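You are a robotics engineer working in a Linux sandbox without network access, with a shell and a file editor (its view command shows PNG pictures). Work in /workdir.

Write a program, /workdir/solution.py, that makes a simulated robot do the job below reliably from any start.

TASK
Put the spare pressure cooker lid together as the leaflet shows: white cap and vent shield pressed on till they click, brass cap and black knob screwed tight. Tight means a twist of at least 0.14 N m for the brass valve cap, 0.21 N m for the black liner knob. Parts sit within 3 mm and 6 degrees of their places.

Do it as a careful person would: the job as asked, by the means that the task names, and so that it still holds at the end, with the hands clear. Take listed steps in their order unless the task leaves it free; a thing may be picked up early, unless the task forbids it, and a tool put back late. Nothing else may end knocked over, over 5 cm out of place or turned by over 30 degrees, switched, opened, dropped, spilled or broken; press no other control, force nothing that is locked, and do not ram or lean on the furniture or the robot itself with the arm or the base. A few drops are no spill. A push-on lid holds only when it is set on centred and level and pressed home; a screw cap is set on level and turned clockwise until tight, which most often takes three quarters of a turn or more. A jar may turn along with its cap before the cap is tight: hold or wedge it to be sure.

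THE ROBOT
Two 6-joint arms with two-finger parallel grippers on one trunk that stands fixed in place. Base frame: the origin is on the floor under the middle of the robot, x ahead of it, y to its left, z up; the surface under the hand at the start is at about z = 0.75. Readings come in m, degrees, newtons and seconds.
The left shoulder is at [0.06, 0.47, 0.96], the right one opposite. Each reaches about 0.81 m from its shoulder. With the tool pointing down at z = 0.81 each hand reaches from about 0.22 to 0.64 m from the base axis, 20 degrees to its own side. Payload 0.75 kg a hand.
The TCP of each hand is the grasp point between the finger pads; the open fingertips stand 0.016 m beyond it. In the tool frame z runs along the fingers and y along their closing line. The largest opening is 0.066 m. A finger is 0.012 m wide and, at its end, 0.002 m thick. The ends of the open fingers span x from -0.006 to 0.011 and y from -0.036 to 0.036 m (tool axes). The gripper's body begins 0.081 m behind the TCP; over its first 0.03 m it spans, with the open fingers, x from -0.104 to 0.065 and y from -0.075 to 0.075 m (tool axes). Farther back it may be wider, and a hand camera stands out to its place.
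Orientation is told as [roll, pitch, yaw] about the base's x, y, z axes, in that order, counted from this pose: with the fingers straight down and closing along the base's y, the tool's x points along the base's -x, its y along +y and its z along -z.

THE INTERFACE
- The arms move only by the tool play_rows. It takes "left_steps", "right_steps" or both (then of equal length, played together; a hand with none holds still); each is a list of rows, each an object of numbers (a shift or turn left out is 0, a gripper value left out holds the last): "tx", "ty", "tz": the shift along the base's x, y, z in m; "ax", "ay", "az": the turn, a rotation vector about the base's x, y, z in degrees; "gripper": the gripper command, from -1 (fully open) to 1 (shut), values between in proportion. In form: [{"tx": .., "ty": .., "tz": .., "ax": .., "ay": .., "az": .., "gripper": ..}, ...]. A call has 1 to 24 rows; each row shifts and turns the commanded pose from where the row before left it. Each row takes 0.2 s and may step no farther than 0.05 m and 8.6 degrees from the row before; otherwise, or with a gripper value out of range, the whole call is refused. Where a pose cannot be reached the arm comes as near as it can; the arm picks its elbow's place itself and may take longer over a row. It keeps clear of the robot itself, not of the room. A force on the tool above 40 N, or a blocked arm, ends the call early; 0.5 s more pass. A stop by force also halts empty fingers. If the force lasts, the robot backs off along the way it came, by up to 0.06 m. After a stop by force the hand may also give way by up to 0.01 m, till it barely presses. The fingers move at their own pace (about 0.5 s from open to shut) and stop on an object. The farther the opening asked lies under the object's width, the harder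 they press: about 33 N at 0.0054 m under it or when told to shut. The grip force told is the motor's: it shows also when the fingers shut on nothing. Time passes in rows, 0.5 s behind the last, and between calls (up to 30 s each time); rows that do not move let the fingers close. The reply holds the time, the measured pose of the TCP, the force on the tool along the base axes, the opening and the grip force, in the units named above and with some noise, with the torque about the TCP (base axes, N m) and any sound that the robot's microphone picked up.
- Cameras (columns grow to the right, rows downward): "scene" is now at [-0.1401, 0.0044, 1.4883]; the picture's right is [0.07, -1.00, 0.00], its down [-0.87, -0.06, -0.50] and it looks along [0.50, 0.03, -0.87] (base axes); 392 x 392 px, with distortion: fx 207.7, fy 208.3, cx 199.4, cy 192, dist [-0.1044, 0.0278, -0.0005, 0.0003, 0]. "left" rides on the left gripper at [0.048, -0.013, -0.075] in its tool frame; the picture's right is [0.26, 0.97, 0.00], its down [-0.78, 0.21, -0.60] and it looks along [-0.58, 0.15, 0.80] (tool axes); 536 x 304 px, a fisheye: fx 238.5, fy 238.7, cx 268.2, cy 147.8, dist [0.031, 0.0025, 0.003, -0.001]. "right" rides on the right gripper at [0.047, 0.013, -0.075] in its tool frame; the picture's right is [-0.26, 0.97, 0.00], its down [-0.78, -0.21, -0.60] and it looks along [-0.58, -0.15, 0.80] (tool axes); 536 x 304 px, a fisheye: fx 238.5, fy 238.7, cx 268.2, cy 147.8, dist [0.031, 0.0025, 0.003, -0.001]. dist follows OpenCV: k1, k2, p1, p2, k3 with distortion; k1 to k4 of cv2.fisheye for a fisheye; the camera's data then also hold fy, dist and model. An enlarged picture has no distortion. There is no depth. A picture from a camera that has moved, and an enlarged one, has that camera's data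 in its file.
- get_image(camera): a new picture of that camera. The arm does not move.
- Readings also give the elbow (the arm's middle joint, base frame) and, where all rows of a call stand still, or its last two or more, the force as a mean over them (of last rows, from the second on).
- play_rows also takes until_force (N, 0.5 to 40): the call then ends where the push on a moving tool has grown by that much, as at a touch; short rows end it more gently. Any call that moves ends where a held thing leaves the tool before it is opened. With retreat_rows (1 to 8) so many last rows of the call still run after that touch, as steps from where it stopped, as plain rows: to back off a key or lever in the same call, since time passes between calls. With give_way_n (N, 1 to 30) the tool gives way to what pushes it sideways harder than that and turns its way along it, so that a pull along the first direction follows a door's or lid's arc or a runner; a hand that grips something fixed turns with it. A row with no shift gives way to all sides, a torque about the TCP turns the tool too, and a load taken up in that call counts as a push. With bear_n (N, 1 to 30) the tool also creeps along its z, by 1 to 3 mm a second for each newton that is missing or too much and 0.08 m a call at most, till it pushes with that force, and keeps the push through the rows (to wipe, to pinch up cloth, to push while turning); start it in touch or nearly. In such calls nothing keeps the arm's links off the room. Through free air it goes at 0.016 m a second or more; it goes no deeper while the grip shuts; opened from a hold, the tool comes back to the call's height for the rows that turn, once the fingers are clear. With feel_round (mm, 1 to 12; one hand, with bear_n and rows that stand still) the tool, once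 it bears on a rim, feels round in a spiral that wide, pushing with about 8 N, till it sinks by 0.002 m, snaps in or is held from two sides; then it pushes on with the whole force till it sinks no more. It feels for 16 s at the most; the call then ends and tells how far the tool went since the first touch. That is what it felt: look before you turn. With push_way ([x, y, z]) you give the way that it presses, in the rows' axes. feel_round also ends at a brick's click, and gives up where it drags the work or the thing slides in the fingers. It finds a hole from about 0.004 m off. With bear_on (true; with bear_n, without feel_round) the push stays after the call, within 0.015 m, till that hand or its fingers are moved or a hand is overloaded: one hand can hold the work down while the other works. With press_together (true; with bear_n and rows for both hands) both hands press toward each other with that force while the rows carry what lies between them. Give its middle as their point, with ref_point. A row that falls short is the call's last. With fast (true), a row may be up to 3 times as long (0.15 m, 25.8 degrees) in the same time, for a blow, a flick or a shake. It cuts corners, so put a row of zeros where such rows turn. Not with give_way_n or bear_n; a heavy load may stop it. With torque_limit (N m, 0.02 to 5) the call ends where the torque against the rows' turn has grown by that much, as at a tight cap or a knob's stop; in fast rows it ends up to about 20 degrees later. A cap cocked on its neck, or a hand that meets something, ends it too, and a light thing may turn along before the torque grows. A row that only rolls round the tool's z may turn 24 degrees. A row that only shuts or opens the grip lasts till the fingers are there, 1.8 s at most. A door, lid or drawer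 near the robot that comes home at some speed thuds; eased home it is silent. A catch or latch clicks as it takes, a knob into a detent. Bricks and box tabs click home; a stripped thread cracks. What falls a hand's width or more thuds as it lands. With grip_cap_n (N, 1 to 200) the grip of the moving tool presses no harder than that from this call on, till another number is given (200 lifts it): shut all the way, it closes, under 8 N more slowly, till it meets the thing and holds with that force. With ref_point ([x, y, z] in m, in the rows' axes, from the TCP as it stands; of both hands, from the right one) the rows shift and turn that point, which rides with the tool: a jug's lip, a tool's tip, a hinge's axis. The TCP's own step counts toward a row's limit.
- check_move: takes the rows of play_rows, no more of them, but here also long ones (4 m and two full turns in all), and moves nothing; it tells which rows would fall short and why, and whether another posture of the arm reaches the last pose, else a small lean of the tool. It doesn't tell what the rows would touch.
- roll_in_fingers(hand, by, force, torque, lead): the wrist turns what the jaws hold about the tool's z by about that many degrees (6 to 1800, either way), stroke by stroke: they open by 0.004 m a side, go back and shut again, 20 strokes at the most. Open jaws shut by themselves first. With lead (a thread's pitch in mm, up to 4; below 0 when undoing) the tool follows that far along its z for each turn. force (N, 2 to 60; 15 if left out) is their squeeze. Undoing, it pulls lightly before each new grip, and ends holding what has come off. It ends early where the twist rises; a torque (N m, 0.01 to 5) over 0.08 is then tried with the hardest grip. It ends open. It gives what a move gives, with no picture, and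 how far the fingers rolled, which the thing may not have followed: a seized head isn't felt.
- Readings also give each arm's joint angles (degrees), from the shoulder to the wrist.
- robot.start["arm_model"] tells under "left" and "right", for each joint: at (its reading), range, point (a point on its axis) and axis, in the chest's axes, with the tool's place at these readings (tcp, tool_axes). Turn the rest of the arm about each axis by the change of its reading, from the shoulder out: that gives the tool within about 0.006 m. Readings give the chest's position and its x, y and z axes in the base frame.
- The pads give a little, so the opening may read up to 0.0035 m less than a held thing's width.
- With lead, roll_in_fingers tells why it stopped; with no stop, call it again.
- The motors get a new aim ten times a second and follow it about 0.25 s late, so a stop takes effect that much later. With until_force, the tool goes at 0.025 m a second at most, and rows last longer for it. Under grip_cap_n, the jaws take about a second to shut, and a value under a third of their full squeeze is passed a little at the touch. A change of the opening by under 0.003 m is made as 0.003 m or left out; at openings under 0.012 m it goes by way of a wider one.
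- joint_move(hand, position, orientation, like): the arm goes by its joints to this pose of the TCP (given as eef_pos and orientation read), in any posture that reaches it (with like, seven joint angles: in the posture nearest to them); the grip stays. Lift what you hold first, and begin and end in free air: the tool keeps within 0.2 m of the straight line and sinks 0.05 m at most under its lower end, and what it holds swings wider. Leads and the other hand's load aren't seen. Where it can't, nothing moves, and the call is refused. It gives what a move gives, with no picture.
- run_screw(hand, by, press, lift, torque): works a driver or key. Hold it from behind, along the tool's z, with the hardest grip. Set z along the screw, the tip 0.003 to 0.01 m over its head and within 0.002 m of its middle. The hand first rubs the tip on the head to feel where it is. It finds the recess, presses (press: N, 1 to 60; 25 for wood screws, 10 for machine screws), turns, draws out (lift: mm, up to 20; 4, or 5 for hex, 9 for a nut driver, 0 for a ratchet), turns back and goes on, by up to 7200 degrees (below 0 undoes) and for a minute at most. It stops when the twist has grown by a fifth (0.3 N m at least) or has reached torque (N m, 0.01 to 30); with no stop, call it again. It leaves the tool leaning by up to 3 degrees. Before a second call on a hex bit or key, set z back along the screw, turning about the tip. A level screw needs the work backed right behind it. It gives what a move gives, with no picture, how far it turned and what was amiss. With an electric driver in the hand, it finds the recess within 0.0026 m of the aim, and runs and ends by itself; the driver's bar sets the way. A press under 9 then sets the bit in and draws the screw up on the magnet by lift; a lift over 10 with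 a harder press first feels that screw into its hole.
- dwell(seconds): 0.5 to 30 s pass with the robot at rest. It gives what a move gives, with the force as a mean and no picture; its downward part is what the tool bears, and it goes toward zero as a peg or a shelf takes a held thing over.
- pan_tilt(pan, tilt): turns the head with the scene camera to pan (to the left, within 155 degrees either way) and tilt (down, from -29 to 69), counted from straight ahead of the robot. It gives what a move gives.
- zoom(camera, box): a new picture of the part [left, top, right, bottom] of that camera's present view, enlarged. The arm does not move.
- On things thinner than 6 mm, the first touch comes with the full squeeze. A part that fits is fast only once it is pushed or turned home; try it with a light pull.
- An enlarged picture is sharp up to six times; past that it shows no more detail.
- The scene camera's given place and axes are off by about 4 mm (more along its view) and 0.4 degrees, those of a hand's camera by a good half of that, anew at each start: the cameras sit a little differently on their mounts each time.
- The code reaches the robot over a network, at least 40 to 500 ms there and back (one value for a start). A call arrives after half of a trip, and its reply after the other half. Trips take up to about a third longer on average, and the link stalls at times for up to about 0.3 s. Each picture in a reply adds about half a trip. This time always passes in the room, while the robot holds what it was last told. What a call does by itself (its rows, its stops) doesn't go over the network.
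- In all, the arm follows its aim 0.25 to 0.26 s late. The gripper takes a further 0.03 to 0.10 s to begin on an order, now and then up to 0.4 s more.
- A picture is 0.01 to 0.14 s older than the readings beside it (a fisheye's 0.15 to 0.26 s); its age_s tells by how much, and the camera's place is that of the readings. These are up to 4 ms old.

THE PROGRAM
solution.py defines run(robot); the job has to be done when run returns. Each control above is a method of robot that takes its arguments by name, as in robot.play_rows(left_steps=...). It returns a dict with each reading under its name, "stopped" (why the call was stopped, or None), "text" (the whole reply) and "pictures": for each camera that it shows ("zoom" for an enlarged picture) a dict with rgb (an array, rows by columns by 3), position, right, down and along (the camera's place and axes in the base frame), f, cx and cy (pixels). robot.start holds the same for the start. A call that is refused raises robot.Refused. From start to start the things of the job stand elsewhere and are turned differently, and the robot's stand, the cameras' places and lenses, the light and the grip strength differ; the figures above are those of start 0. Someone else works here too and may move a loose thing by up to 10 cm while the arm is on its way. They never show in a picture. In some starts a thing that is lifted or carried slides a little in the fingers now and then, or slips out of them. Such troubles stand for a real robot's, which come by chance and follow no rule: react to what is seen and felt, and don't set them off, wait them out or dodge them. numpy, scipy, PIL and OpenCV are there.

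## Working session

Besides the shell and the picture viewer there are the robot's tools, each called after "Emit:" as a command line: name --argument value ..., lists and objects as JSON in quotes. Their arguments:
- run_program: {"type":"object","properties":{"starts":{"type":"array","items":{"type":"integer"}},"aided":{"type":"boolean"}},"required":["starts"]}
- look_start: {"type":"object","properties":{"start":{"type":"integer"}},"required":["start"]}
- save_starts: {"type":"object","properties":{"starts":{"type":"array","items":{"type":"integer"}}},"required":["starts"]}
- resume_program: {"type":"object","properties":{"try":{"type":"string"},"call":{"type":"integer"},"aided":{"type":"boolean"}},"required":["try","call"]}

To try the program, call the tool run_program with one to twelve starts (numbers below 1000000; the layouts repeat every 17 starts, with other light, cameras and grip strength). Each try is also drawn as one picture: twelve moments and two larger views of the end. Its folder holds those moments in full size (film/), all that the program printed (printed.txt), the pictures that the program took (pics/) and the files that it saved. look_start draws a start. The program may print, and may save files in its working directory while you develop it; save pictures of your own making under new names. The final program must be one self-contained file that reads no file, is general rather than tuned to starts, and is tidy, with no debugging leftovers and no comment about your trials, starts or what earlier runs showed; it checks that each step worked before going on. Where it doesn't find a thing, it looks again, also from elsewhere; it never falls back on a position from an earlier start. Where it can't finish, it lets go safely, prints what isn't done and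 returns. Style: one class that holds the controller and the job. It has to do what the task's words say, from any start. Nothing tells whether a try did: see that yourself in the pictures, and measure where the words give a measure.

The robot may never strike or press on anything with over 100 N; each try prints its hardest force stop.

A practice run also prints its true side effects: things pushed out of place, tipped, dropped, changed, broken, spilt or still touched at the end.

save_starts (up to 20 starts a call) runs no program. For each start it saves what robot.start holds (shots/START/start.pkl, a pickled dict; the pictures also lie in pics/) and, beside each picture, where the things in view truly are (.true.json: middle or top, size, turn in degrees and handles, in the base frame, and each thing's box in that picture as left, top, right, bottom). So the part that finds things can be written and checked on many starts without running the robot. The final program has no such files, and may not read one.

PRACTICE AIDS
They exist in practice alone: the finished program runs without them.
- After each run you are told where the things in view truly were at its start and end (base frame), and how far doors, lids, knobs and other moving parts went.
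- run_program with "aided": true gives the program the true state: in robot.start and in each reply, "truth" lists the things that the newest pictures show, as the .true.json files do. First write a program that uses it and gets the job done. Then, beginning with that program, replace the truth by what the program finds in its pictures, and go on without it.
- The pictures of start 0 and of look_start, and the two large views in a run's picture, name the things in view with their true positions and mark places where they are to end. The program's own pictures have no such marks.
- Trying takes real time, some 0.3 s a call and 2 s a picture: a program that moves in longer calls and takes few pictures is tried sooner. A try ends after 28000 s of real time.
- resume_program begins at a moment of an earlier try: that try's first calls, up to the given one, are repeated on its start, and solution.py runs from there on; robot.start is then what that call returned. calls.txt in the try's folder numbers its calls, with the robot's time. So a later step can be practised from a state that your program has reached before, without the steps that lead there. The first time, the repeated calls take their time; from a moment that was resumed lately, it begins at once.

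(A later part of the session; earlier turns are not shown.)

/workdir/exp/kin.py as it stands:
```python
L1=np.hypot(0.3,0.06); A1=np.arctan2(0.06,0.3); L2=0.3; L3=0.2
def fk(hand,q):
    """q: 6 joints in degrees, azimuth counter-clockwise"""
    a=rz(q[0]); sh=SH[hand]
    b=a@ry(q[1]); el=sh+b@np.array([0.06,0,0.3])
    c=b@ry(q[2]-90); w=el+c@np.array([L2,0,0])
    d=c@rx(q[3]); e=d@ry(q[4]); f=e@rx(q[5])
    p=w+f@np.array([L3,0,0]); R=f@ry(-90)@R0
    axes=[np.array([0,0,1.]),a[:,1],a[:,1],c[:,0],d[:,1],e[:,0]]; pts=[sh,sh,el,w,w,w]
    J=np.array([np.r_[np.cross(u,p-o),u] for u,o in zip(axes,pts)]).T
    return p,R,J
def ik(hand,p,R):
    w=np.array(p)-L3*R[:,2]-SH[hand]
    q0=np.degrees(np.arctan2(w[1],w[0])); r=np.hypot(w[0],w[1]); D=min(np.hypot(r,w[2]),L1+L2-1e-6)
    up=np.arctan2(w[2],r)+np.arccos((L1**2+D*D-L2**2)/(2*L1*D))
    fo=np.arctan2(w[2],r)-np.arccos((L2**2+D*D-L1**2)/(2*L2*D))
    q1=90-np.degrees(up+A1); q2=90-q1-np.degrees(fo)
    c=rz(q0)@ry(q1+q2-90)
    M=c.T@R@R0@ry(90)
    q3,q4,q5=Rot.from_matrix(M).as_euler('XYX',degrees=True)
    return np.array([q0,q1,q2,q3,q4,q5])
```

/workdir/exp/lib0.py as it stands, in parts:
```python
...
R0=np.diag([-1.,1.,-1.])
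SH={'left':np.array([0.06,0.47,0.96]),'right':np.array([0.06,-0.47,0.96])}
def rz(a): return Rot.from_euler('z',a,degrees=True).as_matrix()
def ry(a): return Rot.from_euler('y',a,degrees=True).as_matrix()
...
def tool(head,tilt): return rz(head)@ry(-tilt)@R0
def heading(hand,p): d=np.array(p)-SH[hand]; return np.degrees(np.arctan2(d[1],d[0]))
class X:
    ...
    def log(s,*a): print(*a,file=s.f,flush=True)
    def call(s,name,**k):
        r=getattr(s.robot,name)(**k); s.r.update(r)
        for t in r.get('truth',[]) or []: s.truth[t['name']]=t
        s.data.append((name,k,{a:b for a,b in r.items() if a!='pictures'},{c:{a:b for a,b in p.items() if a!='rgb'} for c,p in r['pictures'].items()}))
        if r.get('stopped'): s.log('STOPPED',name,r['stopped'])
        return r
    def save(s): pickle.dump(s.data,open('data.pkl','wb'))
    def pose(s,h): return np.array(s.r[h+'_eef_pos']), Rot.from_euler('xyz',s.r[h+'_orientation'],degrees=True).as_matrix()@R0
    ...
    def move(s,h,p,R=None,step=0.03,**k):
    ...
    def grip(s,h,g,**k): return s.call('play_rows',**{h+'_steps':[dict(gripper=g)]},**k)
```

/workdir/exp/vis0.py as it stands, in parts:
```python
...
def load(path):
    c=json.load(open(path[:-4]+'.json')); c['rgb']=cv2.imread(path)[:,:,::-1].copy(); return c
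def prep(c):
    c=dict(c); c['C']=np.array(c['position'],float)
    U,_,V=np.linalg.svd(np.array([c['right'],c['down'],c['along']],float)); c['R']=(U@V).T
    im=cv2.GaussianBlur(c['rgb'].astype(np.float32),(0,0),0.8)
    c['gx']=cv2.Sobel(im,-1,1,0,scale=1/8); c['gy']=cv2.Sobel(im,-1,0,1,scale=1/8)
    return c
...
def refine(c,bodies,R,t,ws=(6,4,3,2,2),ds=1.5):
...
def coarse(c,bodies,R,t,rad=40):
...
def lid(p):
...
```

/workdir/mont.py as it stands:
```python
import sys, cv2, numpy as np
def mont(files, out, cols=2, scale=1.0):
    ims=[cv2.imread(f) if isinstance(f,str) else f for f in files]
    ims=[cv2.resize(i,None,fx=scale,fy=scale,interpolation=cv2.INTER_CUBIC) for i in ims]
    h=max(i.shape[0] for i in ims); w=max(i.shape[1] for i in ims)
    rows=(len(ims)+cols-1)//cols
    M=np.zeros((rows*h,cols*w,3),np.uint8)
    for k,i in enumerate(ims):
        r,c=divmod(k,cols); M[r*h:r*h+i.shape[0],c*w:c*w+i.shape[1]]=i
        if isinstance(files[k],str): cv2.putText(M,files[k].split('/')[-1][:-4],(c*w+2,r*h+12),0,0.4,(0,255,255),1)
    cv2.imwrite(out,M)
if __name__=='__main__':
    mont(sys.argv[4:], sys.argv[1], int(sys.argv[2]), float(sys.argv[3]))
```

View /workdir/tmp/a.png

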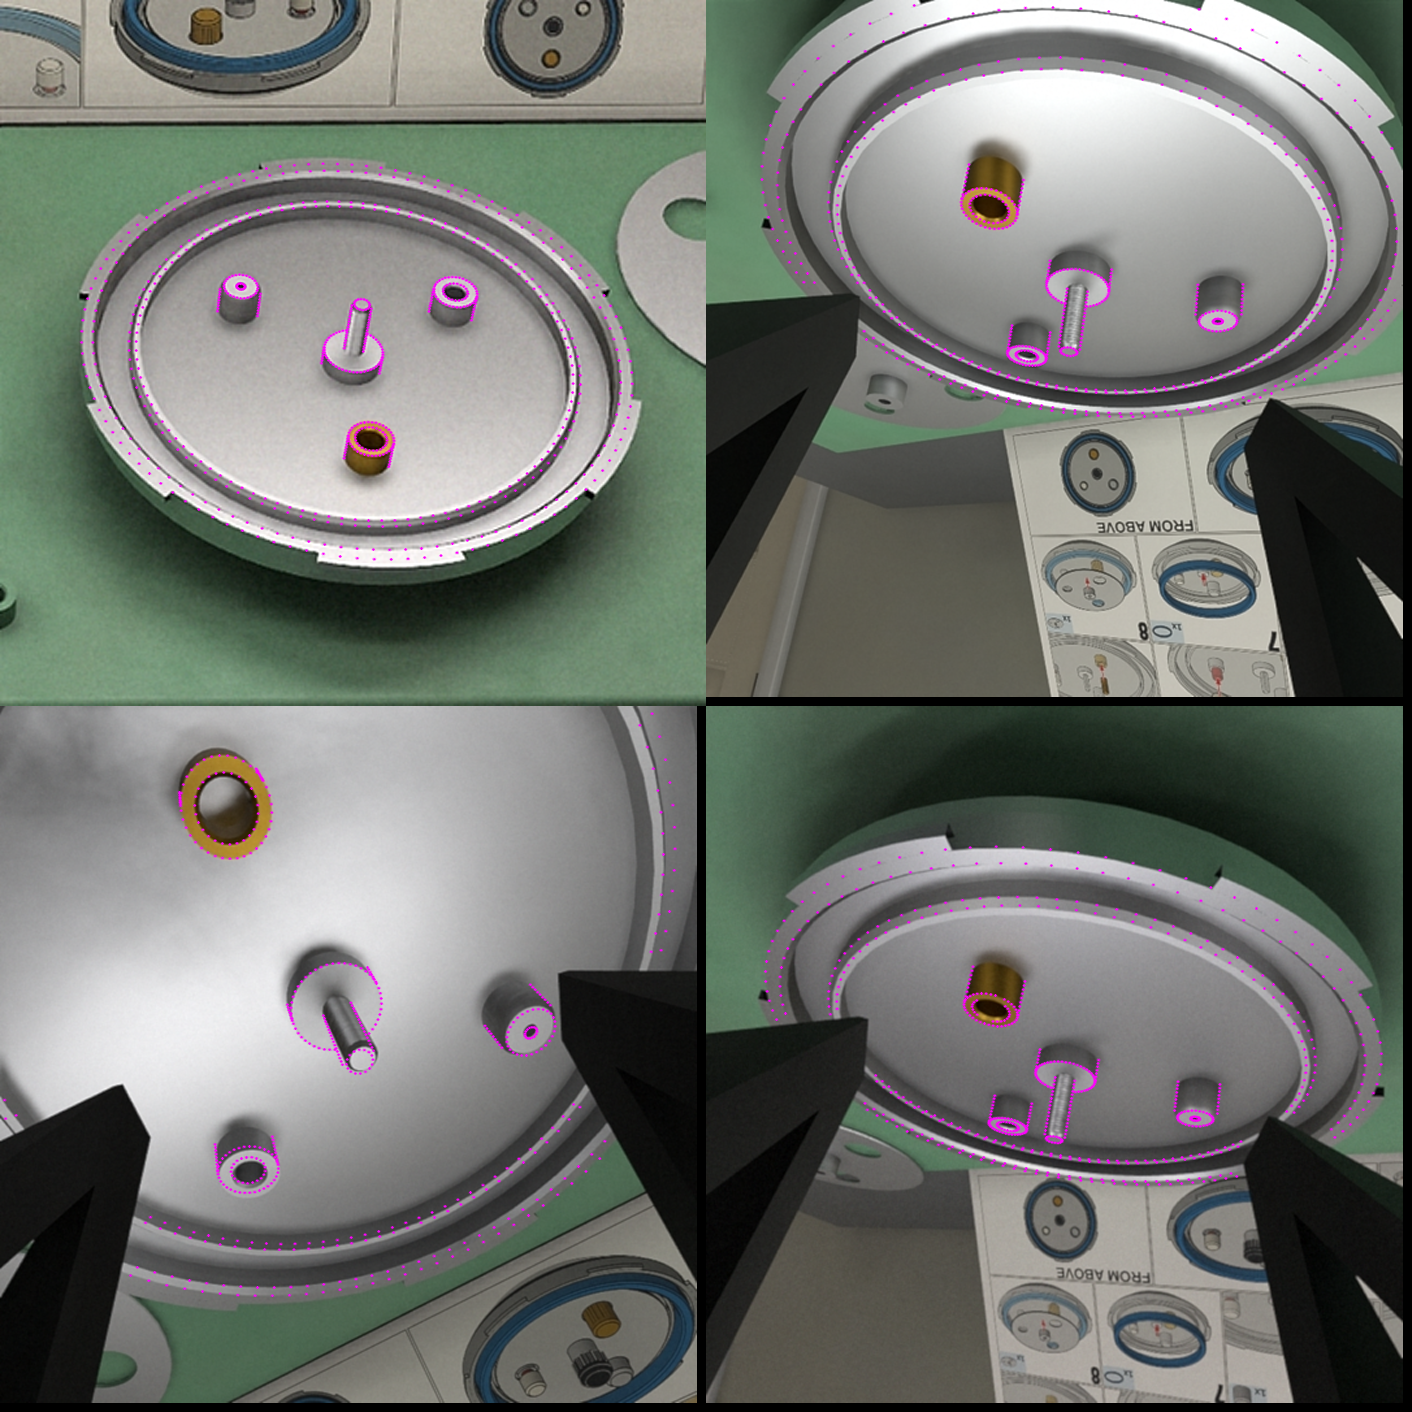

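```bash
cd /workdir; cat >> exp/vis0.py <<'EOF'
LP=dict(cr=12,ch=10,sr=3.95,sh=37.1,bx=-52,by=0,br=9,bh=14,bi=5.25,bc=1,fx=30,fy=-46,fr=9,fh=14,fi=4.1,fc=1,vx=32,vy=44,vi=1.75,vr=8.5,vh=16,vc=2,vt=7.05,wi=89.3,wo=92.25,wh=8.5,ri=107.4,ro=112,rh=13)
def fitlid(c,R,t,rad=40):
    B=lid(LP); best=coarse(c,B,R,t,rad); rng=np.random.default_rng(0)
    for k in range(6):
        R1,t1=best[:2]
        if k: R1=Rot.from_rotvec(rng.normal(0,1.5,3),degrees=True).as_matrix()@R1; t1=t1*(1+rng.normal(0,0.012))
        if k%2==0: R1,t1,_,_=refine(c,B[:4],R1,t1,ws=(4,3,2))
        r=refine(c,B,R1,t1,ws=(4,3,2,2),ds=2.0)
        if r[2]>best[2]: best=r
    return best
EOF
cat > tmp/cal1.py <<'EOF'
exec(open('exp/lib0.py').read()); exec(open('exp/kin.py').read()); exec(open('exp/vis0.py').read())
np.set_printoptions(precision=2,suppress=True,linewidth=200)
Ls={0:30,7:-170,2:30,16:-70}; out=[]
for s,y in Ls.items():
    O=np.array([538,y,796.]); D=pickle.load(open(f'runs/006_start{s}/data.pkl','rb'))
    files=sorted(glob.glob(f'runs/006_start{s}/pics/*.png'))[3:]; k=0; last={}; 
    for name,kw,r,pics in D:
        if 'time_s' in r and 'left_eef_pos' in r and name!='get_image': last=r
        for cam in pics:
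            f=files[k]; k+=1
            if cam not in('left','right'): continue
            c=prep(load(f)); c['mask']=cv2.dilate(cv2.morphologyEx((c['rgb'].max(2)<45).astype(np.uint8),cv2.MORPH_OPEN,np.ones((5,5))),np.ones((7,7)))
            R=c['R'].T; t=R@(O-c['C']*1000); R2,t2,sc,_=fitlid(c,R,t,40)
            Rw=R2.T; Cw=O-Rw@t2
            out.append(dict(s=s,h=cam,C=c['C']*1000,R=c['R'],Cw=Cw,Rw=Rw,sc=sc,r=last))
            if s==0: print(s,cam,round(sc,2),Cw-c['C']*1000,Rot.from_matrix(Rw@c['R'].T).as_rotvec(degrees=True),np.array(last[cam+'_joint angles']))
pickle.dump(out,open('tmp/cal1.pkl','wb')); print(np.array([o['sc'] for o in out]))
EOF
time python3 tmp/cal1.py
```

```text
0 left 0.47 [-3.57  3.71  0.62] [-0.7   0.07 -1.01] [ 46.4  20.3   0.   85.7 -20.1  47.8 -80.5]
0 left 0.46 [-1.53  3.89 -0.05] [-1.09 -1.78 -1.91] [ 32.6  30.4   0.   79.5  21.8  50.1 -50.9]
0 left 0.5 [0.6  3.22 2.09] [ 0.64 -0.6  -2.4 ] [ 43.1  30.4   0.   87.   -8.   31.5 -45.7]
0 left 0.44 [1.86 2.9  3.7 ] [-0.03  0.35 -3.04] [42.4 25.8  0.  82.9  1.5 51.3 -6.4]
0 left 0.52 [ 0.68 -0.38  3.19] [ 0.09 -0.74 -3.08] [  40.1   43.2    0.    58.2    4.    56.3 -124.7]
0 left 0.5 [0.88 3.   1.52] [ 0.14  0.39 -3.33] [ 45.3  45.    0.   56.5  -9.6  62.1 -33.6]
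0 left 0.44 [ 9.18  1.5  21.91] [-0.31  3.42 -3.44] [45.1 39.3  0.  52.2  2.3 76.2 46.5]
0 left 0.5 [-1.24  4.83 -0.28] [-1.14 -1.51 -2.51] [ 37.3  35.5   0.   72.3  14.8  51.4 -30.6]
0 left 0.46 [4.3  2.93 6.43] [-0.17  1.78 -3.53] [50.4 31.8  0.  61.5 -4.8 68.5 69.4]
0 left 0.46 [-4.59  4.06 -1.5 ] [ 1.34  0.45 -2.74] [ 61.1  37.6   0.   73.  -38.9  55.5  79.6]
0 left 0.48 [-1.26  4.18  0.07] [ 0.61 -0.36 -2.32] [ 49.5  31.7   0.   90.1 -32.7  31.9  -6.3]
0 left 0.49 [ 0.49 -1.16  4.74] [ 0.12 -1.38 -2.9 ] [  35.2   39.3    0.    62.3   14.7   54.5 -147.3]
0 left 0.42 [-1.04  2.76 -0.11] [-0.68 -2.72 -1.93] [ 27.   29.3   0.   86.   33.6  48.9 -69.2]
0 left 0.48 [0.99 1.98 3.64] [ 0.33  0.33 -2.92] [43.3 30.5  0.  75.1 -1.3 52.7 -0.9]
0 right 0.53 [-2.18 -3.84  6.9 ] [-0.66 -0.41  0.96] [ 38.9  44.6   0.   43.1   5.8  76.  -77.2]
0 right 0.58 [-5.36  1.22  8.18] [0.26 0.1  0.99] [42.8 45.9  0.  45.8 11.5 73.3 22.6]
0 right 0.56 [-9.46  0.92  5.16] [ 0.4  -0.    1.51] [ 55.5  47.5   0.   50.  -18.2  62.7  44.7]
0 right 0.55 [-5.73  6.26  9.04] [-0.15 -1.51  0.99] [ 52.7  40.4   0.   61.7 -12.9  46.8 140.8]
0 right 0.62 [-7.48 -3.09  4.75] [ 0.33 -0.27  1.28] [45.2 50.5  0.  43.5  4.4 66.9 -5.5]
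0 right 0.51 [-2.58 -7.31  1.05] [ 0.55 -0.43  1.17] [ 31.2  43.7   0.   56.8  26.7  66.2 -64.6]
0 right 0.56 [-5.91 -1.39  6.33] [0.3  0.32 1.34] [49.4 43.   0.  47.1 -3.9 73.1  7.7]
0 right 0.54 [-2.63 -5.15  5.71] [-0.31  0.2   1.39] [ 46.3  37.7   0.   67.6  -4.6  50.7 -47.4]
0 right 0.51 [-3.26 -7.35  2.31] [ 0.47 -0.65  1.16] [ 33.7  46.    0.   47.1  21.3  71.7 -59.3]
0 right 0.53 [-6.29  5.73  8.89] [ 0.12 -1.69  0.92] [ 50.2  43.    0.   56.9  -5.9  49.5 129.3]
0 right 0.54 [-8.33 -3.5   2.38] [ 0.74 -0.83  1.06] [ 44.4  37.2   0.   57.2   4.7  71.3 -13. ]
0 right 0.52 [-10.04   0.4    3.62] [ 0.37 -0.11  1.55] [ 57.4  37.5   0.   69.9 -27.2  48.   49.9]
0 right 0.55 [-3.97 -3.34  6.49] [-0.21  0.35  1.27] [ 48.7  45.5   0.   44.9  -7.3  74.5 -32. ]
0 right 0.59 [-6.12  3.48  8.53] [ 0.51 -1.44  0.76] [40.4 51.1  0.  48.  21.  59.3 75.9]
[0.47 0.46 0.5  0.44 0.52 0.5  0.44 0.5  0.46 0.46 0.48 0.49 0.42 0.48 0.53 0.58 0.56 0.55 0.62 0.51 0.56 0.54 0.51 0.53 0.54 0.52 0.55 0.59 0.49 0.49 0.5  0.48 0.5  0.5  0.48 0.44 0.5  0.52 0.51
 0.45 0.47 0.45 0.44 0.49 0.5  0.58 0.54 0.61 0.49 0.6  0.53 0.59 0.49 0.58 0.54 0.54 0.42 0.46 0.48 0.45 0.5  0.51 0.46 0.5  0.43 0.43 0.46 0.48 0.43 0.48 0.54 0.6  0.58 0.51 0.65 0.53 0.57 0.56
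 0.51 0.5  0.55 0.54 0.55 0.58 0.42 0.47 0.47 0.45 0.43 0.47 0.46 0.44 0.43 0.44 0.53 0.55 0.43 0.44 0.6  0.56 0.61 0.51 0.59 0.6  0.54 0.57 0.59 0.58 0.57 0.58 0.53 0.58]
real	1m25.091s
user	1m23.722s
sys	0m1.463s
```

```bash
cd /workdir; cat > tmp/cal2.py <<'EOF'
exec(open('exp/lib0.py').read()); exec(open('exp/kin.py').read())
from scipy.optimize import least_squares
np.set_printoptions(precision=2,suppress=True,linewidth=200)
out=pickle.load(open('tmp/cal1.pkl','rb'))
def grav(h,q):
    p,R,J=fk(h,q); w=p-0.2*R[:,2]; el=SH[h]+rz(q[0])@ry(q[1])@np.array([.06,0,.3])
    a=J[3:].T; g=np.array([0,0,-9.81]); t=np.zeros(6); ph=w+0.1*R[:,2]-0.012*R[:,0]
    for m,c,js in ((0.8,(SH[h]+el)/2,[1]),(1.0,el*.4+w*.6,[1,2]),(0.9,ph,[1,2,3,4,5])):
        for j in js: t[j]+=a[j]@np.cross(c-(SH[h],SH[h],el,w,w,w)[j],m*g)
    return t
for mode in ('off','off+grav','off+grav+sign'):
  print(mode)
  for s in (0,7,2,16):
    for h in ('left','right'):
        O=[o for o in out if o['s']==s and o['h']==h]
        for o in O:
            r=o['r']; p=np.array(r[h+'_eef_pos']); R=Rot.from_euler('xyz',r[h+'_orientation'],degrees=True).as_matrix()@R0
            o['q']=ik(h,p,R); o['p']=p; o['Rt']=R; o['g']=grav(h,o['q'])
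        def f(x):
            res=[]
            for o in O:
                dq=x[:6].copy()
                if 'grav' in mode: dq[1:]+=x[12:17]*o['g'][1:]
                if 'sign' in mode: dq[3:]+=x[17:20]*np.tanh(o['g'][3:]/0.03)
                p,R,_=fk(h,o['q']+dq)
                c=o['Rt'].T@(o['C']/1000-o['p'])+x[6:9]/1000; Rc=Rot.from_rotvec(x[9:12],degrees=True).as_matrix()@o['Rt'].T@o['R']
                Rm=R@Rc; T=np.array([538,{0:30,7:-170,2:30,16:-70}[s],796])
                res+=list(Rm.T@(T-(p+R@c)*1000)-o['Rw'].T@(T-o['Cw']))+list(3*Rot.from_matrix(o['Rw']@Rm.T).as_rotvec(degrees=True))
            return np.r_[res,x[:6]/6,x[6:9]/6,x[9:12]/0.6,x[12:]/4]
        sol=least_squares(f,np.zeros(20),loss='cauchy',f_scale=1.0); e=sol.fun[:6*len(O)].reshape(-1,6)
        print(s,h[0],'dq',sol.x[:6],'cam',sol.x[6:12],'k',sol.x[12:],'mad',np.median(np.abs(e),0)*1.48/[1,1,1,3,3,3])
EOF
python3 tmp/cal2.py
```

```text
off
0 l dq [ 0.31 -0.33  0.54 -1.38 -0.55  3.94] cam [ 0.63 -1.34 -2.01 -0.15  0.06  0.04] k [0. 0. 0. 0. 0. 0. 0. 0.] mad [0.36 0.4  0.22 0.52 0.49 0.16]
0 r dq [ 0.3  -0.05  0.01 -0.25 -0.42 -0.81] cam [ 5.48  2.17 -6.97 -0.69  0.08 -0.02] k [0. 0. 0. 0. 0. 0. 0. 0.] mad [0.15 0.21 0.22 0.22 0.38 0.06]
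7 l dq [-0.61  0.36 -0.66  1.69  0.39 -0.51] cam [-0.67 -1.36  0.24 -0.22 -0.11  0.01] k [0. 0. 0. 0. 0. 0. 0. 0.] mad [0.16 0.31 0.47 0.35 0.12 0.16]
7 r dq [-0.63 -0.33  0.58  2.02 -0.97 -5.38] cam [-5.22 -0.17  1.   -0.07 -0.1  -0.04] k [0. 0. 0. 0. 0. 0. 0. 0.] mad [0.27 0.39 0.27 0.22 0.41 0.07]
2 l dq [-0.03 -0.02  0.38 -0.52 -1.13 -0.94] cam [ 2.13 -1.72 -4.45 -0.51  0.12  0.  ] k [0. 0. 0. 0. 0. 0. 0. 0.] mad [0.28 0.34 0.42 0.47 0.53 0.22]
2 r dq [ 0.78 -0.52  1.03 -0.77 -2.3  -2.55] cam [ 3.08  4.39 -4.36 -0.15 -0.05 -0.04] k [0. 0. 0. 0. 0. 0. 0. 0.] mad [0.42 0.51 0.24 0.22 0.57 0.05]
16 l dq [-0.3  -0.18  0.95  0.34 -2.21 -0.49] cam [ 1.44 -3.44 -4.36 -0.44  0.15  0.01] k [0. 0. 0. 0. 0. 0. 0. 0.] mad [0.57 0.46 0.41 0.45 0.57 0.07]
16 r dq [-0.53 -0.99  1.32  2.91 -2.41  2.51] cam [ 3.83  0.33 -5.06 -0.27 -0.01  0.02] k [0. 0. 0. 0. 0. 0. 0. 0.] mad [0.45 0.78 0.39 0.32 0.13 0.11]
off+grav
0 l dq [ 0.31 -1.14  0.26 -1.38 -0.76  3.96] cam [ 0.55 -1.43 -0.63 -0.19  0.01  0.04] k [ 0.06  0.1   0.42  0.7  -0.47  0.    0.    0.  ] mad [0.31 0.49 0.45 0.5  0.38 0.16]
0 r dq [ 0.31 -0.38 -0.14 -0.29 -0.63 -0.78] cam [ 5.41  2.09 -6.24 -0.72  0.08 -0.02] k [ 0.02  0.04  0.17  0.74 -0.24  0.    0.    0.  ] mad [0.25 0.3  0.27 0.23 0.34 0.06]
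7 l dq [-0.62  0.85 -1.53  1.69  0.49 -0.52] cam [-0.67 -1.25  0.83 -0.22 -0.15  0.01] k [-0.06  0.2   0.24 -0.18 -0.36  0.    0.    0.  ] mad [0.11 0.25 0.45 0.3  0.17 0.16]
7 r dq [-0.64 -0.52  0.08  2.03 -0.91 -5.4 ] cam [-5.13 -0.09  0.77 -0.07 -0.05 -0.04] k [ 0.02  0.13 -0.16 -0.72  0.1   0.    0.    0.  ] mad [0.28 0.28 0.34 0.2  0.41 0.05]
2 l dq [-0.08 -1.96  2.11 -0.41 -1.39 -1.05] cam [ 2.14 -1.38 -2.97 -0.48  0.12 -0.  ] k [ 0.18 -0.33  0.19  0.78  0.52  0.    0.    0.  ] mad [0.21 0.49 0.87 0.41 0.48 0.27]
2 r dq [ 0.78 -1.26 -2.06 -0.79 -2.34 -2.55] cam [ 3.    4.41 -4.   -0.16 -0.04 -0.04] k [ 0.06  0.7  -0.   -0.15  0.14  0.    0.    0.  ] mad [0.31 0.13 0.34 0.19 0.55 0.06]
16 l dq [-0.35 -1.06  0.54  0.49 -2.22 -0.61] cam [ 1.11 -3.15 -1.83 -0.4   0.12  0.01] k [ 0.04  0.2   0.81 -0.05 -0.71  0.    0.    0.  ] mad [0.46 0.39 0.44 0.29 0.42 0.09]
16 r dq [-0.57 -2.38  1.19  3.03 -2.33  2.42] cam [ 3.15  0.07 -2.85 -0.19  0.02  0.02] k [ 0.1   0.1   0.91 -0.19 -0.32  0.    0.    0.  ] mad [0.34 0.59 0.35 0.12 0.17 0.15]
off+grav+sign
0 l dq [ 0.3  -1.21  0.44 -1.35 -0.53  3.94] cam [ 0.62 -1.35 -0.51 -0.19 -0.01  0.04] k [ 0.07  0.06  0.21  0.76 -0.26  0.08 -0.25 -0.04] mad [0.27 0.49 0.53 0.49 0.36 0.16]
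0 r dq [ 0.31 -0.38 -0.1  -0.29 -0.44 -0.78] cam [ 5.41  2.1  -6.23 -0.72  0.08 -0.02] k [ 0.02  0.04  0.14  0.75 -0.41  0.01 -0.19  0.01] mad [0.23 0.31 0.27 0.23 0.33 0.06]
7 l dq [-0.62  0.85 -1.53  1.69  0.33 -0.52] cam [-0.69 -1.25  0.85 -0.22 -0.16  0.01] k [-0.06  0.2   0.22 -0.16 -0.08  0.01  0.15 -0.05] mad [0.11 0.25 0.46 0.3  0.17 0.15]
7 r dq [-0.65 -0.57  0.11  2.05 -0.93 -5.42] cam [-5.2  -0.04  0.8  -0.06 -0.04 -0.04] k [ 0.03  0.13 -0.18 -0.51 -0.12  0.01 -0.05  0.04] mad [0.28 0.23 0.3  0.2  0.49 0.06]
2 l dq [-0.08 -1.94  2.06 -0.42 -0.95 -1.07] cam [ 2.12 -1.4  -3.04 -0.47  0.14 -0.  ] k [ 0.18 -0.32  0.28  0.75 -0.12 -0.03 -0.43  0.1 ] mad [0.21 0.55 0.86 0.38 0.49 0.29]
2 r dq [ 0.78 -1.26 -1.82 -0.79 -1.66 -2.55] cam [ 3.02  4.4  -4.08 -0.17 -0.04 -0.04] k [ 0.06  0.64 -0.18 -0.1   0.21  0.04 -0.71 -0.01] mad [0.18 0.13 0.36 0.2  0.53 0.06]
16 l dq [-0.35 -1.07  0.53  0.5  -1.56 -0.62] cam [ 1.12 -3.15 -1.72 -0.4   0.1   0.01] k [ 0.04  0.2   0.87 -0.04  0.21 -0.   -0.67 -0.1 ] mad [0.46 0.39 0.44 0.28 0.43 0.09]
16 r dq [-0.55 -2.3   1.93  2.99 -2.43  2.44] cam [ 3.12 -0.02 -2.32 -0.22 -0.01  0.03] k [ 0.09 -0.06  0.75 -0.49 -0.29  0.07  0.28  0.01] mad [0.29 0.53 0.25 0.1  0.2  0.12]
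```

```bash
cd /workdir; cat > exp/e3.py <<'EOF'
def run(robot):
    x=X(robot); T=dict(x.truth)
    L=np.array(T['spare cooker lid']['centre'])
    x.move('right',[0.3,-0.45,1.05]); x.move('left',[0.3,0.45,1.05])
    for n in ('red float','white float cap','safety valve plunger','brass valve cap','vent shield','black liner knob','aluminum liner plate','blue sealing ring'):
        c=np.array(T[n]['centre']); h='left' if c[1]>0 else 'right'; o='left' if h=='right' else 'right'
        if abs(x.pose(o)[0][1])<0.4: x.move(o,[0.3,SH[o][1],1.0],R0)
        hd=heading(h,c); u=rz(hd)[:,0]
        big=n[:2] in('al','bl') and 'knob' not in n
        for dz,back,tilt in (((0.09,0.07,10),(0.06,0.0,20)) if big else ((0.06,0.02,0),(0.036,0.0,22))):
            p=c+[0,0,dz]-back*u; R=tool(hd,tilt)
            if np.linalg.norm(x.pose(h)[0]-p)>0.1: x.move(h,x.pose(h)[0]*[1,1,0]+[0,0,0.9]); x.move(h,p*[1,1,0]+[0,0,0.9],R)
            x.move(h,p,R); x.move(h,p,R); x.call('dwell',seconds=0.5)
            x.call('zoom',camera=h,box=[148,0,388,240] if big else [203,10,333,140]); x.log(len(x.data),n,h,T[n])
        x.move(h,x.pose(h)[0]+[0,0,0.08])
    for h in ('left','right'):
        o='left' if h=='right' else 'right'
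        x.move(o,[0.3,SH[o][1],1.0],R0)
        x.move(h,[0.27,SH[h][1]*0.3,0.9],tool(heading(h,[0.27,SH[h][1]*0.3,0.9]),-25))
        for g in (-1,-0.3,0.4,1):
            x.grip(h,g); x.call('dwell',seconds=0.5); x.call('zoom',camera=h,box=[148,20,388,260]); x.log(len(x.data),h,x.r[h+'_width'],x.r[h+'_grip_force'])
            if g in(-1,0.4): x.call('get_image',camera=h)
        x.grip(h,-1)
    x.save()
EOF
cat exp/lib0.py exp/kin.py exp/e3.py > solution.py
cat > exp/e4.py <<'EOF'
def run(robot):
    x=X(robot); h='left'
    cmd=list(x.pose(h))
    def goq(qs,**k):
        rows=[]
        for q in qs:
            p,R,_=fk(h,q); rv=Rot.from_matrix(R@cmd[1].T).as_rotvec(degrees=True); rows+=x.rows(p-cmd[0],rv,1); cmd[:]=p,R
        for i in range(0,len(rows),24): x.call('play_rows',left_steps=rows[i:i+24],**k)
    def line(q,n): q0=ik(h,*cmd); goq([q0+(q-q0)*(i+1)/n for i in range(n)])
    def show(t): x.log(t,np.round(ik(h,*cmd)-ik(h,*x.pose(h)),2),x.r[h+'_contact_force'],x.r[h+'_moment'])
    x.call('play_rows',left_steps=[{}]); show('zero')
    for tgt in (([0.35,0.2,0.9],25),([0.53,0.04,0.88],30)):
        q=ik(h,tgt[0],tool(heading(h,tgt[0]),tgt[1])); line(q,22); show('arrive')
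        x.call('dwell',seconds=1); show('dwell1'); x.call('dwell',seconds=4); show('dwell5')
        for s in (1,-1,1,-1):
            line(q+s*np.array([2,-2,2,2,2,2]),5); show('out'); line(q,5); show('from%d'%s); x.call('dwell',seconds=1); show(' dwell')
        for s in (1,-1):
          for amp,hold in ((1.2,1),(2.5,1),(1.2,2)):
            line(q+s*np.array([2,-2,2,2,2,2]),5); line(q,5)
            A=amp*np.array([.4,-.6,1,.6,.6,.6])
            goq([q+A*k for k in (1,-.85,.7,-.55,.42,-.3,.2,-.1,0) for _ in range(hold)]); show(f'dither {s} {amp} {hold}')
    x.save()
EOF
```

```text
(no output)
```

Emit:
run_program --starts '[0,2,10,9,16]' --aided true

```text
start 0: the program ran to its end; ended at 130 s after 124 calls; force stops 0; side effects: none; picture: runs/007_start0/film.png
truly, at the start (base frame, m): red float middle [0.37, 0.121, 0.762], turned -53.0 degrees; safety valve plunger middle [0.347, -0.219, 0.763], turned -154.0 degrees; blue sealing ring middle [0.603, 0.408, 0.772], turned 79.0 degrees; aluminum liner plate middle [0.648, -0.308, 0.771], turned -8.0 degrees; white float cap middle [0.395, 0.038, 0.769], turned 148.0 degrees; brass valve cap middle [0.456, -0.164, 0.776], turned 66.0 degrees; vent shield middle [0.347, -0.237, 0.762], turned 35.0 degrees; black liner knob middle [0.366, -0.382, 0.76], turned -46.0 degrees; spare cooker lid middle [0.538, 0.03, 0.797], turned -90.0 degrees; green prep board middle [0.563, 0.03, 0.762], turned -90.0 degrees
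truly, at the end (base frame, m): red float middle [0.37, 0.121, 0.762], turned -53.0 degrees; safety valve plunger middle [0.347, -0.219, 0.763], turned -154.0 degrees; blue sealing ring middle [0.603, 0.408, 0.772], turned 79.0 degrees; aluminum liner plate middle [0.648, -0.308, 0.771], turned -8.0 degrees; white float cap middle [0.395, 0.038, 0.769], turned 148.0 degrees; brass valve cap middle [0.533, -0.196, 0.776], turned 67.0 degrees; vent shield middle [0.347, -0.237, 0.762], turned 35.0 degrees; black liner knob middle [0.366, -0.382, 0.76], turned -46.0 degrees; spare cooker lid middle [0.54, 0.029, 0.797], turned -89.0 degrees; green prep board middle [0.563, 0.03, 0.762], turned -90.0 degrees; tray divider middle [0.338, 0.791, 0.788], turned -90.0 degrees; tray divider middle [0.373, 0.791, 0.788], turned -90.0 degrees

start 2: the program ran to its end; ended at 131 s after 126 calls; force stops 0; side effects: none; picture: runs/007_start2/film.png
truly, at the start (base frame, m): red float middle [0.341, 0.161, 0.762], turned 95.0 degrees; safety valve plunger middle [0.423, -0.325, 0.775], turned 126.0 degrees; blue sealing ring middle [0.661, 0.367, 0.772], turned 90.0 degrees; aluminum liner plate middle [0.585, -0.216, 0.771], turned -82.0 degrees; white float cap middle [0.356, 0.26, 0.757], turned -56.0 degrees; brass valve cap middle [0.36, -0.128, 0.763], turned 89.0 degrees; vent shield middle [0.379, -0.364, 0.762], turned 127.0 degrees; black liner knob middle [0.444, -0.44, 0.76], turned 176.0 degrees; spare cooker lid middle [0.538, 0.03, 0.797], turned -90.0 degrees; green prep board middle [0.563, 0.03, 0.762], turned -90.0 degrees
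truly, at the end (base frame, m): red float middle [0.341, 0.161, 0.762], turned 95.0 degrees; safety valve plunger middle [0.423, -0.325, 0.775], turned 126.0 degrees; blue sealing ring middle [0.661, 0.367, 0.772], turned 90.0 degrees; aluminum liner plate middle [0.585, -0.216, 0.771], turned -82.0 degrees; white float cap middle [0.356, 0.26, 0.757], turned -56.0 degrees; brass valve cap middle [0.36, -0.128, 0.763], turned 89.0 degrees; vent shield middle [0.379, -0.364, 0.762], turned 127.0 degrees; black liner knob middle [0.444, -0.44, 0.76], turned 176.0 degrees; spare cooker lid middle [0.538, 0.03, 0.797], turned -90.0 degrees; green prep board middle [0.563, 0.03, 0.762], turned -90.0 degrees; tray divider middle [0.338, 0.791, 0.788], turned -90.0 degrees; tray divider middle [0.373, 0.791, 0.788], turned -90.0 degrees

start 10: the program ran to its end; ended at 140 s after 125 calls; force stops 0; side effects: none; picture: runs/007_start10/film.png
truly, at the start (base frame, m): red float middle [0.373, -0.02, 0.756], turned 93.0 degrees; safety valve plunger middle [0.381, 0.039, 0.763], turned 77.0 degrees; blue sealing ring middle [0.569, 0.405, 0.772], turned -81.0 degrees; aluminum liner plate middle [0.642, -0.252, 0.771], turned -1.0 degrees; white float cap middle [0.415, 0.183, 0.769], turned 122.0 degrees; brass valve cap middle [0.36, 0.096, 0.763], turned -84.0 degrees; vent shield middle [0.342, -0.106, 0.762], turned 168.0 degrees; black liner knob middle [0.349, -0.295, 0.76], turned 152.0 degrees; spare cooker lid middle [0.538, 0.03, 0.797], turned -90.0 degrees; green prep board middle [0.563, 0.03, 0.762], turned -90.0 degrees
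truly, at the end (base frame, m): red float middle [0.318, 0.062, 0.756], turned 87.0 degrees; safety valve plunger middle [0.381, 0.039, 0.763], turned 77.0 degrees; blue sealing ring middle [0.569, 0.405, 0.772], turned -81.0 degrees; aluminum liner plate middle [0.642, -0.252, 0.771], turned -1.0 degrees; white float cap middle [0.415, 0.183, 0.769], turned 122.0 degrees; brass valve cap middle [0.36, 0.096, 0.763], turned -84.0 degrees; vent shield middle [0.342, -0.106, 0.762], turned 168.0 degrees; black liner knob middle [0.349, -0.295, 0.76], turned 152.0 degrees; spare cooker lid middle [0.538, 0.03, 0.797], turned -90.0 degrees; green prep board middle [0.563, 0.03, 0.762], turned -90.0 degrees; tray divider middle [0.338, 0.791, 0.788], turned -90.0 degrees; tray divider middle [0.373, 0.791, 0.788], turned -90.0 degrees

start 9: the program ran to its end; ended at 144 s after 128 calls; force stops 0; side effects: none; picture: runs/007_start9/film.png
truly, at the start (base frame, m): red float middle [0.355, 0.22, 0.762], turned -163.0 degrees; safety valve plunger middle [0.368, -0.183, 0.755], turned 87.0 degrees; blue sealing ring middle [0.558, 0.363, 0.772], turned -117.0 degrees; aluminum liner plate middle [0.608, -0.304, 0.771], turned 101.0 degrees; white float cap middle [0.401, 0.08, 0.769], turned 110.0 degrees; brass valve cap middle [0.356, 0.025, 0.764], turned 92.0 degrees; vent shield middle [0.357, -0.264, 0.762], turned -61.0 degrees; black liner knob middle [0.457, -0.167, 0.772], turned 141.0 degrees; spare cooker lid middle [0.538, 0.03, 0.797], turned -90.0 degrees; green prep board middle [0.563, 0.03, 0.762], turned -90.0 degrees
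truly, at the end (base frame, m): red float middle [0.355, 0.22, 0.762], turned -163.0 degrees; safety valve plunger middle [0.343, -0.235, 0.755], turned -71.0 degrees; blue sealing ring middle [0.558, 0.363, 0.772], turned -117.0 degrees; aluminum liner plate middle [0.608, -0.304, 0.771], turned 101.0 degrees; white float cap middle [0.401, 0.08, 0.769], turned 110.0 degrees; brass valve cap middle [0.356, 0.025, 0.764], turned 92.0 degrees; vent shield middle [0.357, -0.264, 0.762], turned -61.0 degrees; black liner knob middle [0.457, -0.167, 0.772], turned 141.0 degrees; spare cooker lid middle [0.538, 0.03, 0.797], turned -90.0 degrees; green prep board middle [0.563, 0.03, 0.762], turned -90.0 degrees; tray divider middle [0.338, 0.791, 0.788], turned -90.0 degrees; tray divider middle [0.373, 0.791, 0.788], turned -90.0 degrees

start 16: the program ran to its end; ended at 123 s after 123 calls; force stops 0; side effects: none; picture: runs/007_start16/film.png
truly, at the start (base frame, m): red float middle [0.36, -0.053, 0.762], turned 103.0 degrees; safety valve plunger middle [0.386, -0.269, 0.763], turned 148.0 degrees; blue sealing ring middle [0.599, 0.295, 0.772], turned 93.0 degrees; aluminum liner plate middle [0.683, -0.389, 0.771], turned -173.0 degrees; white float cap middle [0.381, -0.017, 0.757], turned 171.0 degrees; brass valve cap middle [0.455, -0.372, 0.776], turned 113.0 degrees; vent shield middle [0.366, -0.317, 0.763], turned 86.0 degrees; black liner knob middle [0.435, -0.501, 0.767], turned 106.0 degrees; spare cooker lid middle [0.538, -0.07, 0.797], turned -90.0 degrees; green prep board middle [0.563, -0.07, 0.762], turned -90.0 degrees
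truly, at the end (base frame, m): red float middle [0.36, -0.053, 0.762], turned 103.0 degrees; safety valve plunger middle [0.386, -0.269, 0.763], turned 148.0 degrees; blue sealing ring middle [0.599, 0.295, 0.772], turned 93.0 degrees; aluminum liner plate middle [0.683, -0.389, 0.771], turned -173.0 degrees; white float cap middle [0.381, -0.017, 0.757], turned 171.0 degrees; brass valve cap middle [0.455, -0.372, 0.776], turned 113.0 degrees; vent shield middle [0.366, -0.317, 0.763], turned 86.0 degrees; black liner knob middle [0.435, -0.501, 0.767], turned 106.0 degrees; spare cooker lid middle [0.538, -0.07, 0.797], turned -90.0 degrees; tray divider middle [0.338, 0.691, 0.788], turned -90.0 degrees; tray divider middle [0.373, 0.691, 0.788], turned -90.0 degrees; green prep board middle [0.563, -0.07, 0.762], turned -90.0 degrees; linen tray middle [0.583, 0.691, 0.775], turned -90.0 degrees
```

```bash
cd /workdir; cat exp/lib0.py exp/kin.py exp/e4.py > solution.py; cd runs/007_start2/pics; python3 /workdir/mont.py /workdir/tmp/a.png 4 0.8 $(ls *zoom.png | head -16)
```

```text
(no output)
```

Emit:
run_program --starts '[0,3]'

```text
start 0: the program ran to its end; ended at 137 s after 67 calls; force stops 0; side effects: none; picture: runs/008_start0/film.png
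truly, at the start (base frame, m): red float middle [0.37, 0.121, 0.762], turned -53.0 degrees; safety valve plunger middle [0.347, -0.219, 0.763], turned -154.0 degrees; blue sealing ring middle [0.603, 0.408, 0.772], turned 79.0 degrees; aluminum liner plate middle [0.648, -0.308, 0.771], turned -8.0 degrees; white float cap middle [0.395, 0.038, 0.769], turned 148.0 degrees; brass valve cap middle [0.456, -0.164, 0.776], turned 66.0 degrees; vent shield middle [0.347, -0.237, 0.762], turned 35.0 degrees; black liner knob middle [0.366, -0.382, 0.76], turned -46.0 degrees; spare cooker lid middle [0.538, 0.03, 0.797], turned -90.0 degrees; green prep board middle [0.563, 0.03, 0.762], turned -90.0 degrees
truly, at the end (base frame, m): red float middle [0.37, 0.121, 0.762], turned -53.0 degrees; safety valve plunger middle [0.347, -0.219, 0.763], turned -154.0 degrees; blue sealing ring middle [0.603, 0.408, 0.772], turned 79.0 degrees; aluminum liner plate middle [0.648, -0.308, 0.771], turned -8.0 degrees; white float cap middle [0.395, 0.038, 0.769], turned 148.0 degrees; brass valve cap middle [0.456, -0.164, 0.776], turned 66.0 degrees; vent shield middle [0.347, -0.237, 0.762], turned 35.0 degrees; black liner knob middle [0.366, -0.382, 0.76], turned -46.0 degrees; spare cooker lid middle [0.538, 0.03, 0.797], turned -90.0 degrees; green prep board middle [0.563, 0.03, 0.762], turned -90.0 degrees; cooker lid leaflet middle [0.838, 0.03, 0.883], turned -90.0 degrees

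start 3: the program ran to its end; ended at 144 s after 67 calls; force stops 0; side effects: none; picture: runs/008_start3/film.png
truly, at the start (base frame, m): red float middle [0.385, -0.194, 0.762], turned -102.0 degrees; safety valve plunger middle [0.389, -0.453, 0.755], turned -10.0 degrees; blue sealing ring middle [0.559, 0.216, 0.772], turned -4.0 degrees; aluminum liner plate middle [0.637, -0.375, 0.771], turned 123.0 degrees; white float cap middle [0.368, -0.035, 0.757], turned 120.0 degrees; brass valve cap middle [0.338, -0.221, 0.764], turned 54.0 degrees; vent shield middle [0.482, -0.277, 0.774], turned -9.0 degrees; black liner knob middle [0.353, -0.132, 0.76], turned -109.0 degrees; spare cooker lid middle [0.538, -0.02, 0.797], turned -90.0 degrees; green prep board middle [0.563, -0.02, 0.762], turned -90.0 degrees
truly, at the end (base frame, m): red float middle [0.385, -0.194, 0.762], turned -102.0 degrees; safety valve plunger middle [0.389, -0.453, 0.755], turned -10.0 degrees; blue sealing ring middle [0.559, 0.216, 0.772], turned -4.0 degrees; aluminum liner plate middle [0.637, -0.375, 0.771], turned 123.0 degrees; white float cap middle [0.368, -0.035, 0.757], turned 120.0 degrees; brass valve cap middle [0.338, -0.221, 0.764], turned 54.0 degrees; vent shield middle [0.482, -0.277, 0.774], turned -9.0 degrees; black liner knob middle [0.353, -0.132, 0.76], turned -109.0 degrees; spare cooker lid middle [0.538, -0.02, 0.797], turned -90.0 degrees; green prep board middle [0.563, -0.02, 0.762], turned -90.0 degrees; cooker lid leaflet middle [0.838, -0.02, 0.883], turned -90.0 degrees
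```

```bash
cd /workdir; cat runs/008_start0/log.txt; echo; tail -28 runs/008_start3/log.txt | grep -v -e out -e ' dwell' | cut -c1-60
```

```text
zero [ 0.02  0.   -0.02  0.    0.02  0.02] [0.4, -1.4, 2.0] [0.15, 0.09, -0.01]
arrive [-0.43 -0.17  0.09  1.98 -1.13 -2.15] [5.7, -4.7, -1.6] [0.1, 0.2, -0.01]
dwell1 [-0.45 -0.1  -0.07  1.94 -0.84 -2.05] [6.8, -5.2, -1.3] [0.09, 0.17, 0.04]
dwell5 [-0.46  0.   -0.24  1.95 -0.68 -2.07] [5.9, -4.5, -2.3] [0.07, 0.15, 0.03]
out [-0.5  -0.25 -0.04  2.09 -0.45 -2.1 ] [5.2, -4.4, -2.8] [-0.09, -0.05, 0.06]
from1 [-0.65  0.72 -0.72  1.73 -0.42 -2.04] [-0.9, 0.6, 1.5] [0.2, 0.12, -0.05]
 dwell [-0.68  0.68 -0.68  1.98 -0.22 -2.29] [-1.5, 1.1, 1.3] [0.11, 0.12, -0.05]
out [-0.59  0.71 -0.79  1.85 -0.72 -2.12] [-4.2, 4.9, 0.0] [0.18, 0.15, -0.06]
from-1 [-0.36 -0.28 -0.34  2.38 -0.01 -2.63] [4.9, -4.5, -3.2] [-0.18, -0.17, 0.02]
 dwell [-0.34 -0.28 -0.29  2.13 -0.25 -2.39] [4.1, -3.9, -4.2] [-0.18, -0.1, 0.04]
out [-0.52 -0.28  0.16  2.49 -0.54 -2.46] [5.6, -5.0, -2.9] [-0.11, -0.07, 0.03]
from1 [-0.63  0.75 -0.59  1.72 -0.98 -2.29] [-4.6, 4.4, 1.9] [0.18, 0.1, -0.06]
 dwell [-0.55  0.7  -0.54  2.04 -0.58 -2.22] [-3.8, 2.5, -0.1] [-0.01, -0.06, -0.03]
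out [-0.52  0.81 -0.55  1.93 -0.47 -2.34] [-1.1, 1.3, 3.0] [0.15, 0.07, -0.07]
from-1 [-0.21 -0.39 -0.    2.01 -0.33 -1.71] [6.0, -5.5, -3.7] [-0.18, -0.12, 0.05]
 dwell [-0.23 -0.35 -0.07  2.03 -0.29 -1.76] [5.6, -5.0, -2.4] [-0.21, -0.08, 0.08]
dither 1 1.2 1 [-0.47  0.44 -0.28  2.27 -0.49 -2.44] [1.7, -1.9, 0.2] [0.05, -0.01, -0.02]
dither 1 2.5 1 [-0.66  0.19 -0.16  2.46 -0.46 -2.6 ] [3.3, -3.1, 0.7] [0.09, 0.23, 0.01]
dither 1 1.2 2 [-0.51  0.33 -0.41  2.23 -0.35 -2.36] [1.9, -1.5, -0.3] [0.02, -0.1, -0.07]
dither -1 1.2 1 [-0.51  0.15 -0.57  2.17 -0.5  -2.49] [-1.4, 1.6, -3.2] [-0.17, -0.12, 0.04]
dither -1 2.5 1 [-0.45  0.53 -0.67  2.01 -0.49 -2.38] [-0.8, 0.1, -0.3] [0.15, 0.19, -0.02]
dither -1 1.2 2 [-0.44  0.4  -0.61  2.37 -0.32 -2.42] [-1.2, 0.6, -1.7] [-0.06, -0.22, -0.02]
arrive [-0.17  0.63 -1.57  1.09  0.12 -1.24] [-9.6, 7.4, -0.3] [-0.1, -0.2, -0.01]
dwell1 [-0.18  0.57 -1.4   1.09  0.01 -1.25] [-8.6, 7.2, 0.3] [-0.1, -0.18, 0.01]
dwell5 [-0.2   0.47 -1.18  1.11 -0.1  -1.27] [-6.2, 6.0, 1.1] [-0.08, -0.15, 0.01]
out [-0.26 -1.35 -0.7   1.69  0.21 -1.2 ] [8.7, -6.8, -3.4] [-0.18, -0.09, 0.05]
from1 [-0.42  0.56 -1.54  1.25 -0.04 -1.75] [-7.6, 8.0, 0.3] [0.2, 0.1, -0.05]
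 dwell [-0.4   0.54 -1.54  1.32  0.08 -1.69] [-7.8, 5.9, 2.3] [0.21, 0.08, -0.03]
out [-0.25  0.75 -1.9   0.94  0.16 -1.28] [-8.3, 7.4, 1.1] [0.21, 0.12, -0.04]
from-1 [-0.26 -1.21 -1.    1.69  0.6  -1.16] [11.0, -10.7, -4.1] [-0.23, -0.07, -0.01]
 dwell [-0.29 -1.13 -1.06  1.78  0.58 -1.33] [10.1, -8.7, -2.7] [-0.15, -0.05, 0.03]
out [-0.26 -1.27 -0.86  1.81  0.3  -1.47] [8.9, -6.9, -4.9] [-0.19, -0.08, 0.04]
from1 [-0.46  0.77 -1.83  1.51  0.04 -1.7 ] [-9.2, 7.0, 0.7] [0.16, 0.1, 0.01]
 dwell [-0.45  0.7  -1.67  1.5  -0.05 -1.69] [-7.5, 6.6, 0.9] [0.19, 0.02, -0.04]
out [-0.34  0.75 -2.08  1.24  0.35 -1.33] [-8.6, 7.8, 0.7] [0.06, -0.04, -0.02]
from-1 [-0.29 -1.19 -1.27  1.58  0.95 -1.11] [11.4, -10.3, -3.4] [-0.22, -0.1, 0.04]
 dwell [-0.3  -1.11 -1.38  1.58  0.98 -1.11] [10.3, -9.3, -3.8] [-0.18, -0.11, 0.05]
dither 1 1.2 1 [-0.24  0.26 -0.98  1.72  0.1  -1.58] [-3.3, 2.9, 0.2] [0.08, -0.04, -0.02]
dither 1 2.5 1 [-0.26  0.2  -1.18  1.23  0.26 -1.33] [-1.7, 1.3, 1.6] [0.06, 0.09, 0.0]
dither 1 1.2 2 [-0.29  0.25 -0.82  1.18  0.06 -1.23] [1.4, -1.1, 2.1] [0.16, 0.16, 0.02]
dither -1 1.2 1 [-0.27 -0.94 -1.22  1.44  0.24 -1.59] [4.1, -4.0, -2.0] [0.2, 0.14, -0.01]
dither -1 2.5 1 [-0.34 -0.55 -0.69  1.28  0.03 -1.27] [6.8, -6.4, -0.2] [0.13, 0.16, 0.0]
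dither -1 1.2 2 [-0.31 -0.5  -1.06  1.68  0.03 -1.87] [-4.2, 3.5, -2.2] [-0.14, -0.13, 0.01]

dither 1 1.2 1 [-0.67  0.82 -0.25  2.45 -0.8  -2.59] [-4.8, 
dither 1 2.5 1 [-0.69  0.78 -0.15  2.52 -0.86 -2.95] [-0.9, 
dither 1 1.2 2 [-0.64  0.58 -0.15  2.39 -0.76 -2.7 ] [-2.3, 
dither -1 1.2 1 [-0.76  0.2  -0.26  2.54 -0.98 -2.58] [1.6, 
dither -1 2.5 1 [-0.49  0.59 -0.36  2.66 -0.86 -2.8 ] [-0.9,
dither -1 1.2 2 [-0.94  0.6  -0.51  3.07 -0.84 -3.38] [-0.7,
arrive [-0.24  0.7  -1.41  1.3   0.29 -1.28] [-9.3, 9.4, -0.
dwell1 [-0.23  0.67 -1.35  1.44  0.27 -1.37] [-8.5, 7.3, -0.
dwell5 [-0.26  0.6  -1.25  1.46  0.34 -1.41] [-6.3, 5.7, 0.8
from1 [-0.51  0.73 -1.38  1.45 -0.37 -1.96] [-8.6, 7.4, 1.6]
from-1 [-0.21 -1.19 -0.4   1.63  0.08 -1.23] [10.9, -9.2, -2
from1 [-0.58  0.69 -1.5   1.39  0.19 -1.64] [-5.2, 4.2, 0.8]
from-1 [-0.25 -1.24 -0.55  1.75  0.48 -1.45] [11.3, -10.0, -
dither 1 1.2 1 [-0.37  0.29 -0.58  1.59 -0.33 -1.5 ] [-1.2, 
dither 1 2.5 1 [-0.43 -0.12 -0.79  1.28  0.1  -1.6 ] [6.7, -
dither 1 1.2 2 [-0.29  0.12 -0.98  1.54  0.03 -1.58] [1.5, -
dither -1 1.2 1 [-0.36 -0.87 -0.51  1.43 -0.33 -1.38] [6.2, 
dither -1 2.5 1 [-0.4  -0.27 -1.04  1.54  0.1  -1.6 ] [-0.9,
dither -1 1.2 2 [-0.25 -0.54 -0.83  1.5  -0.25 -1.52] [3.1, 
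```

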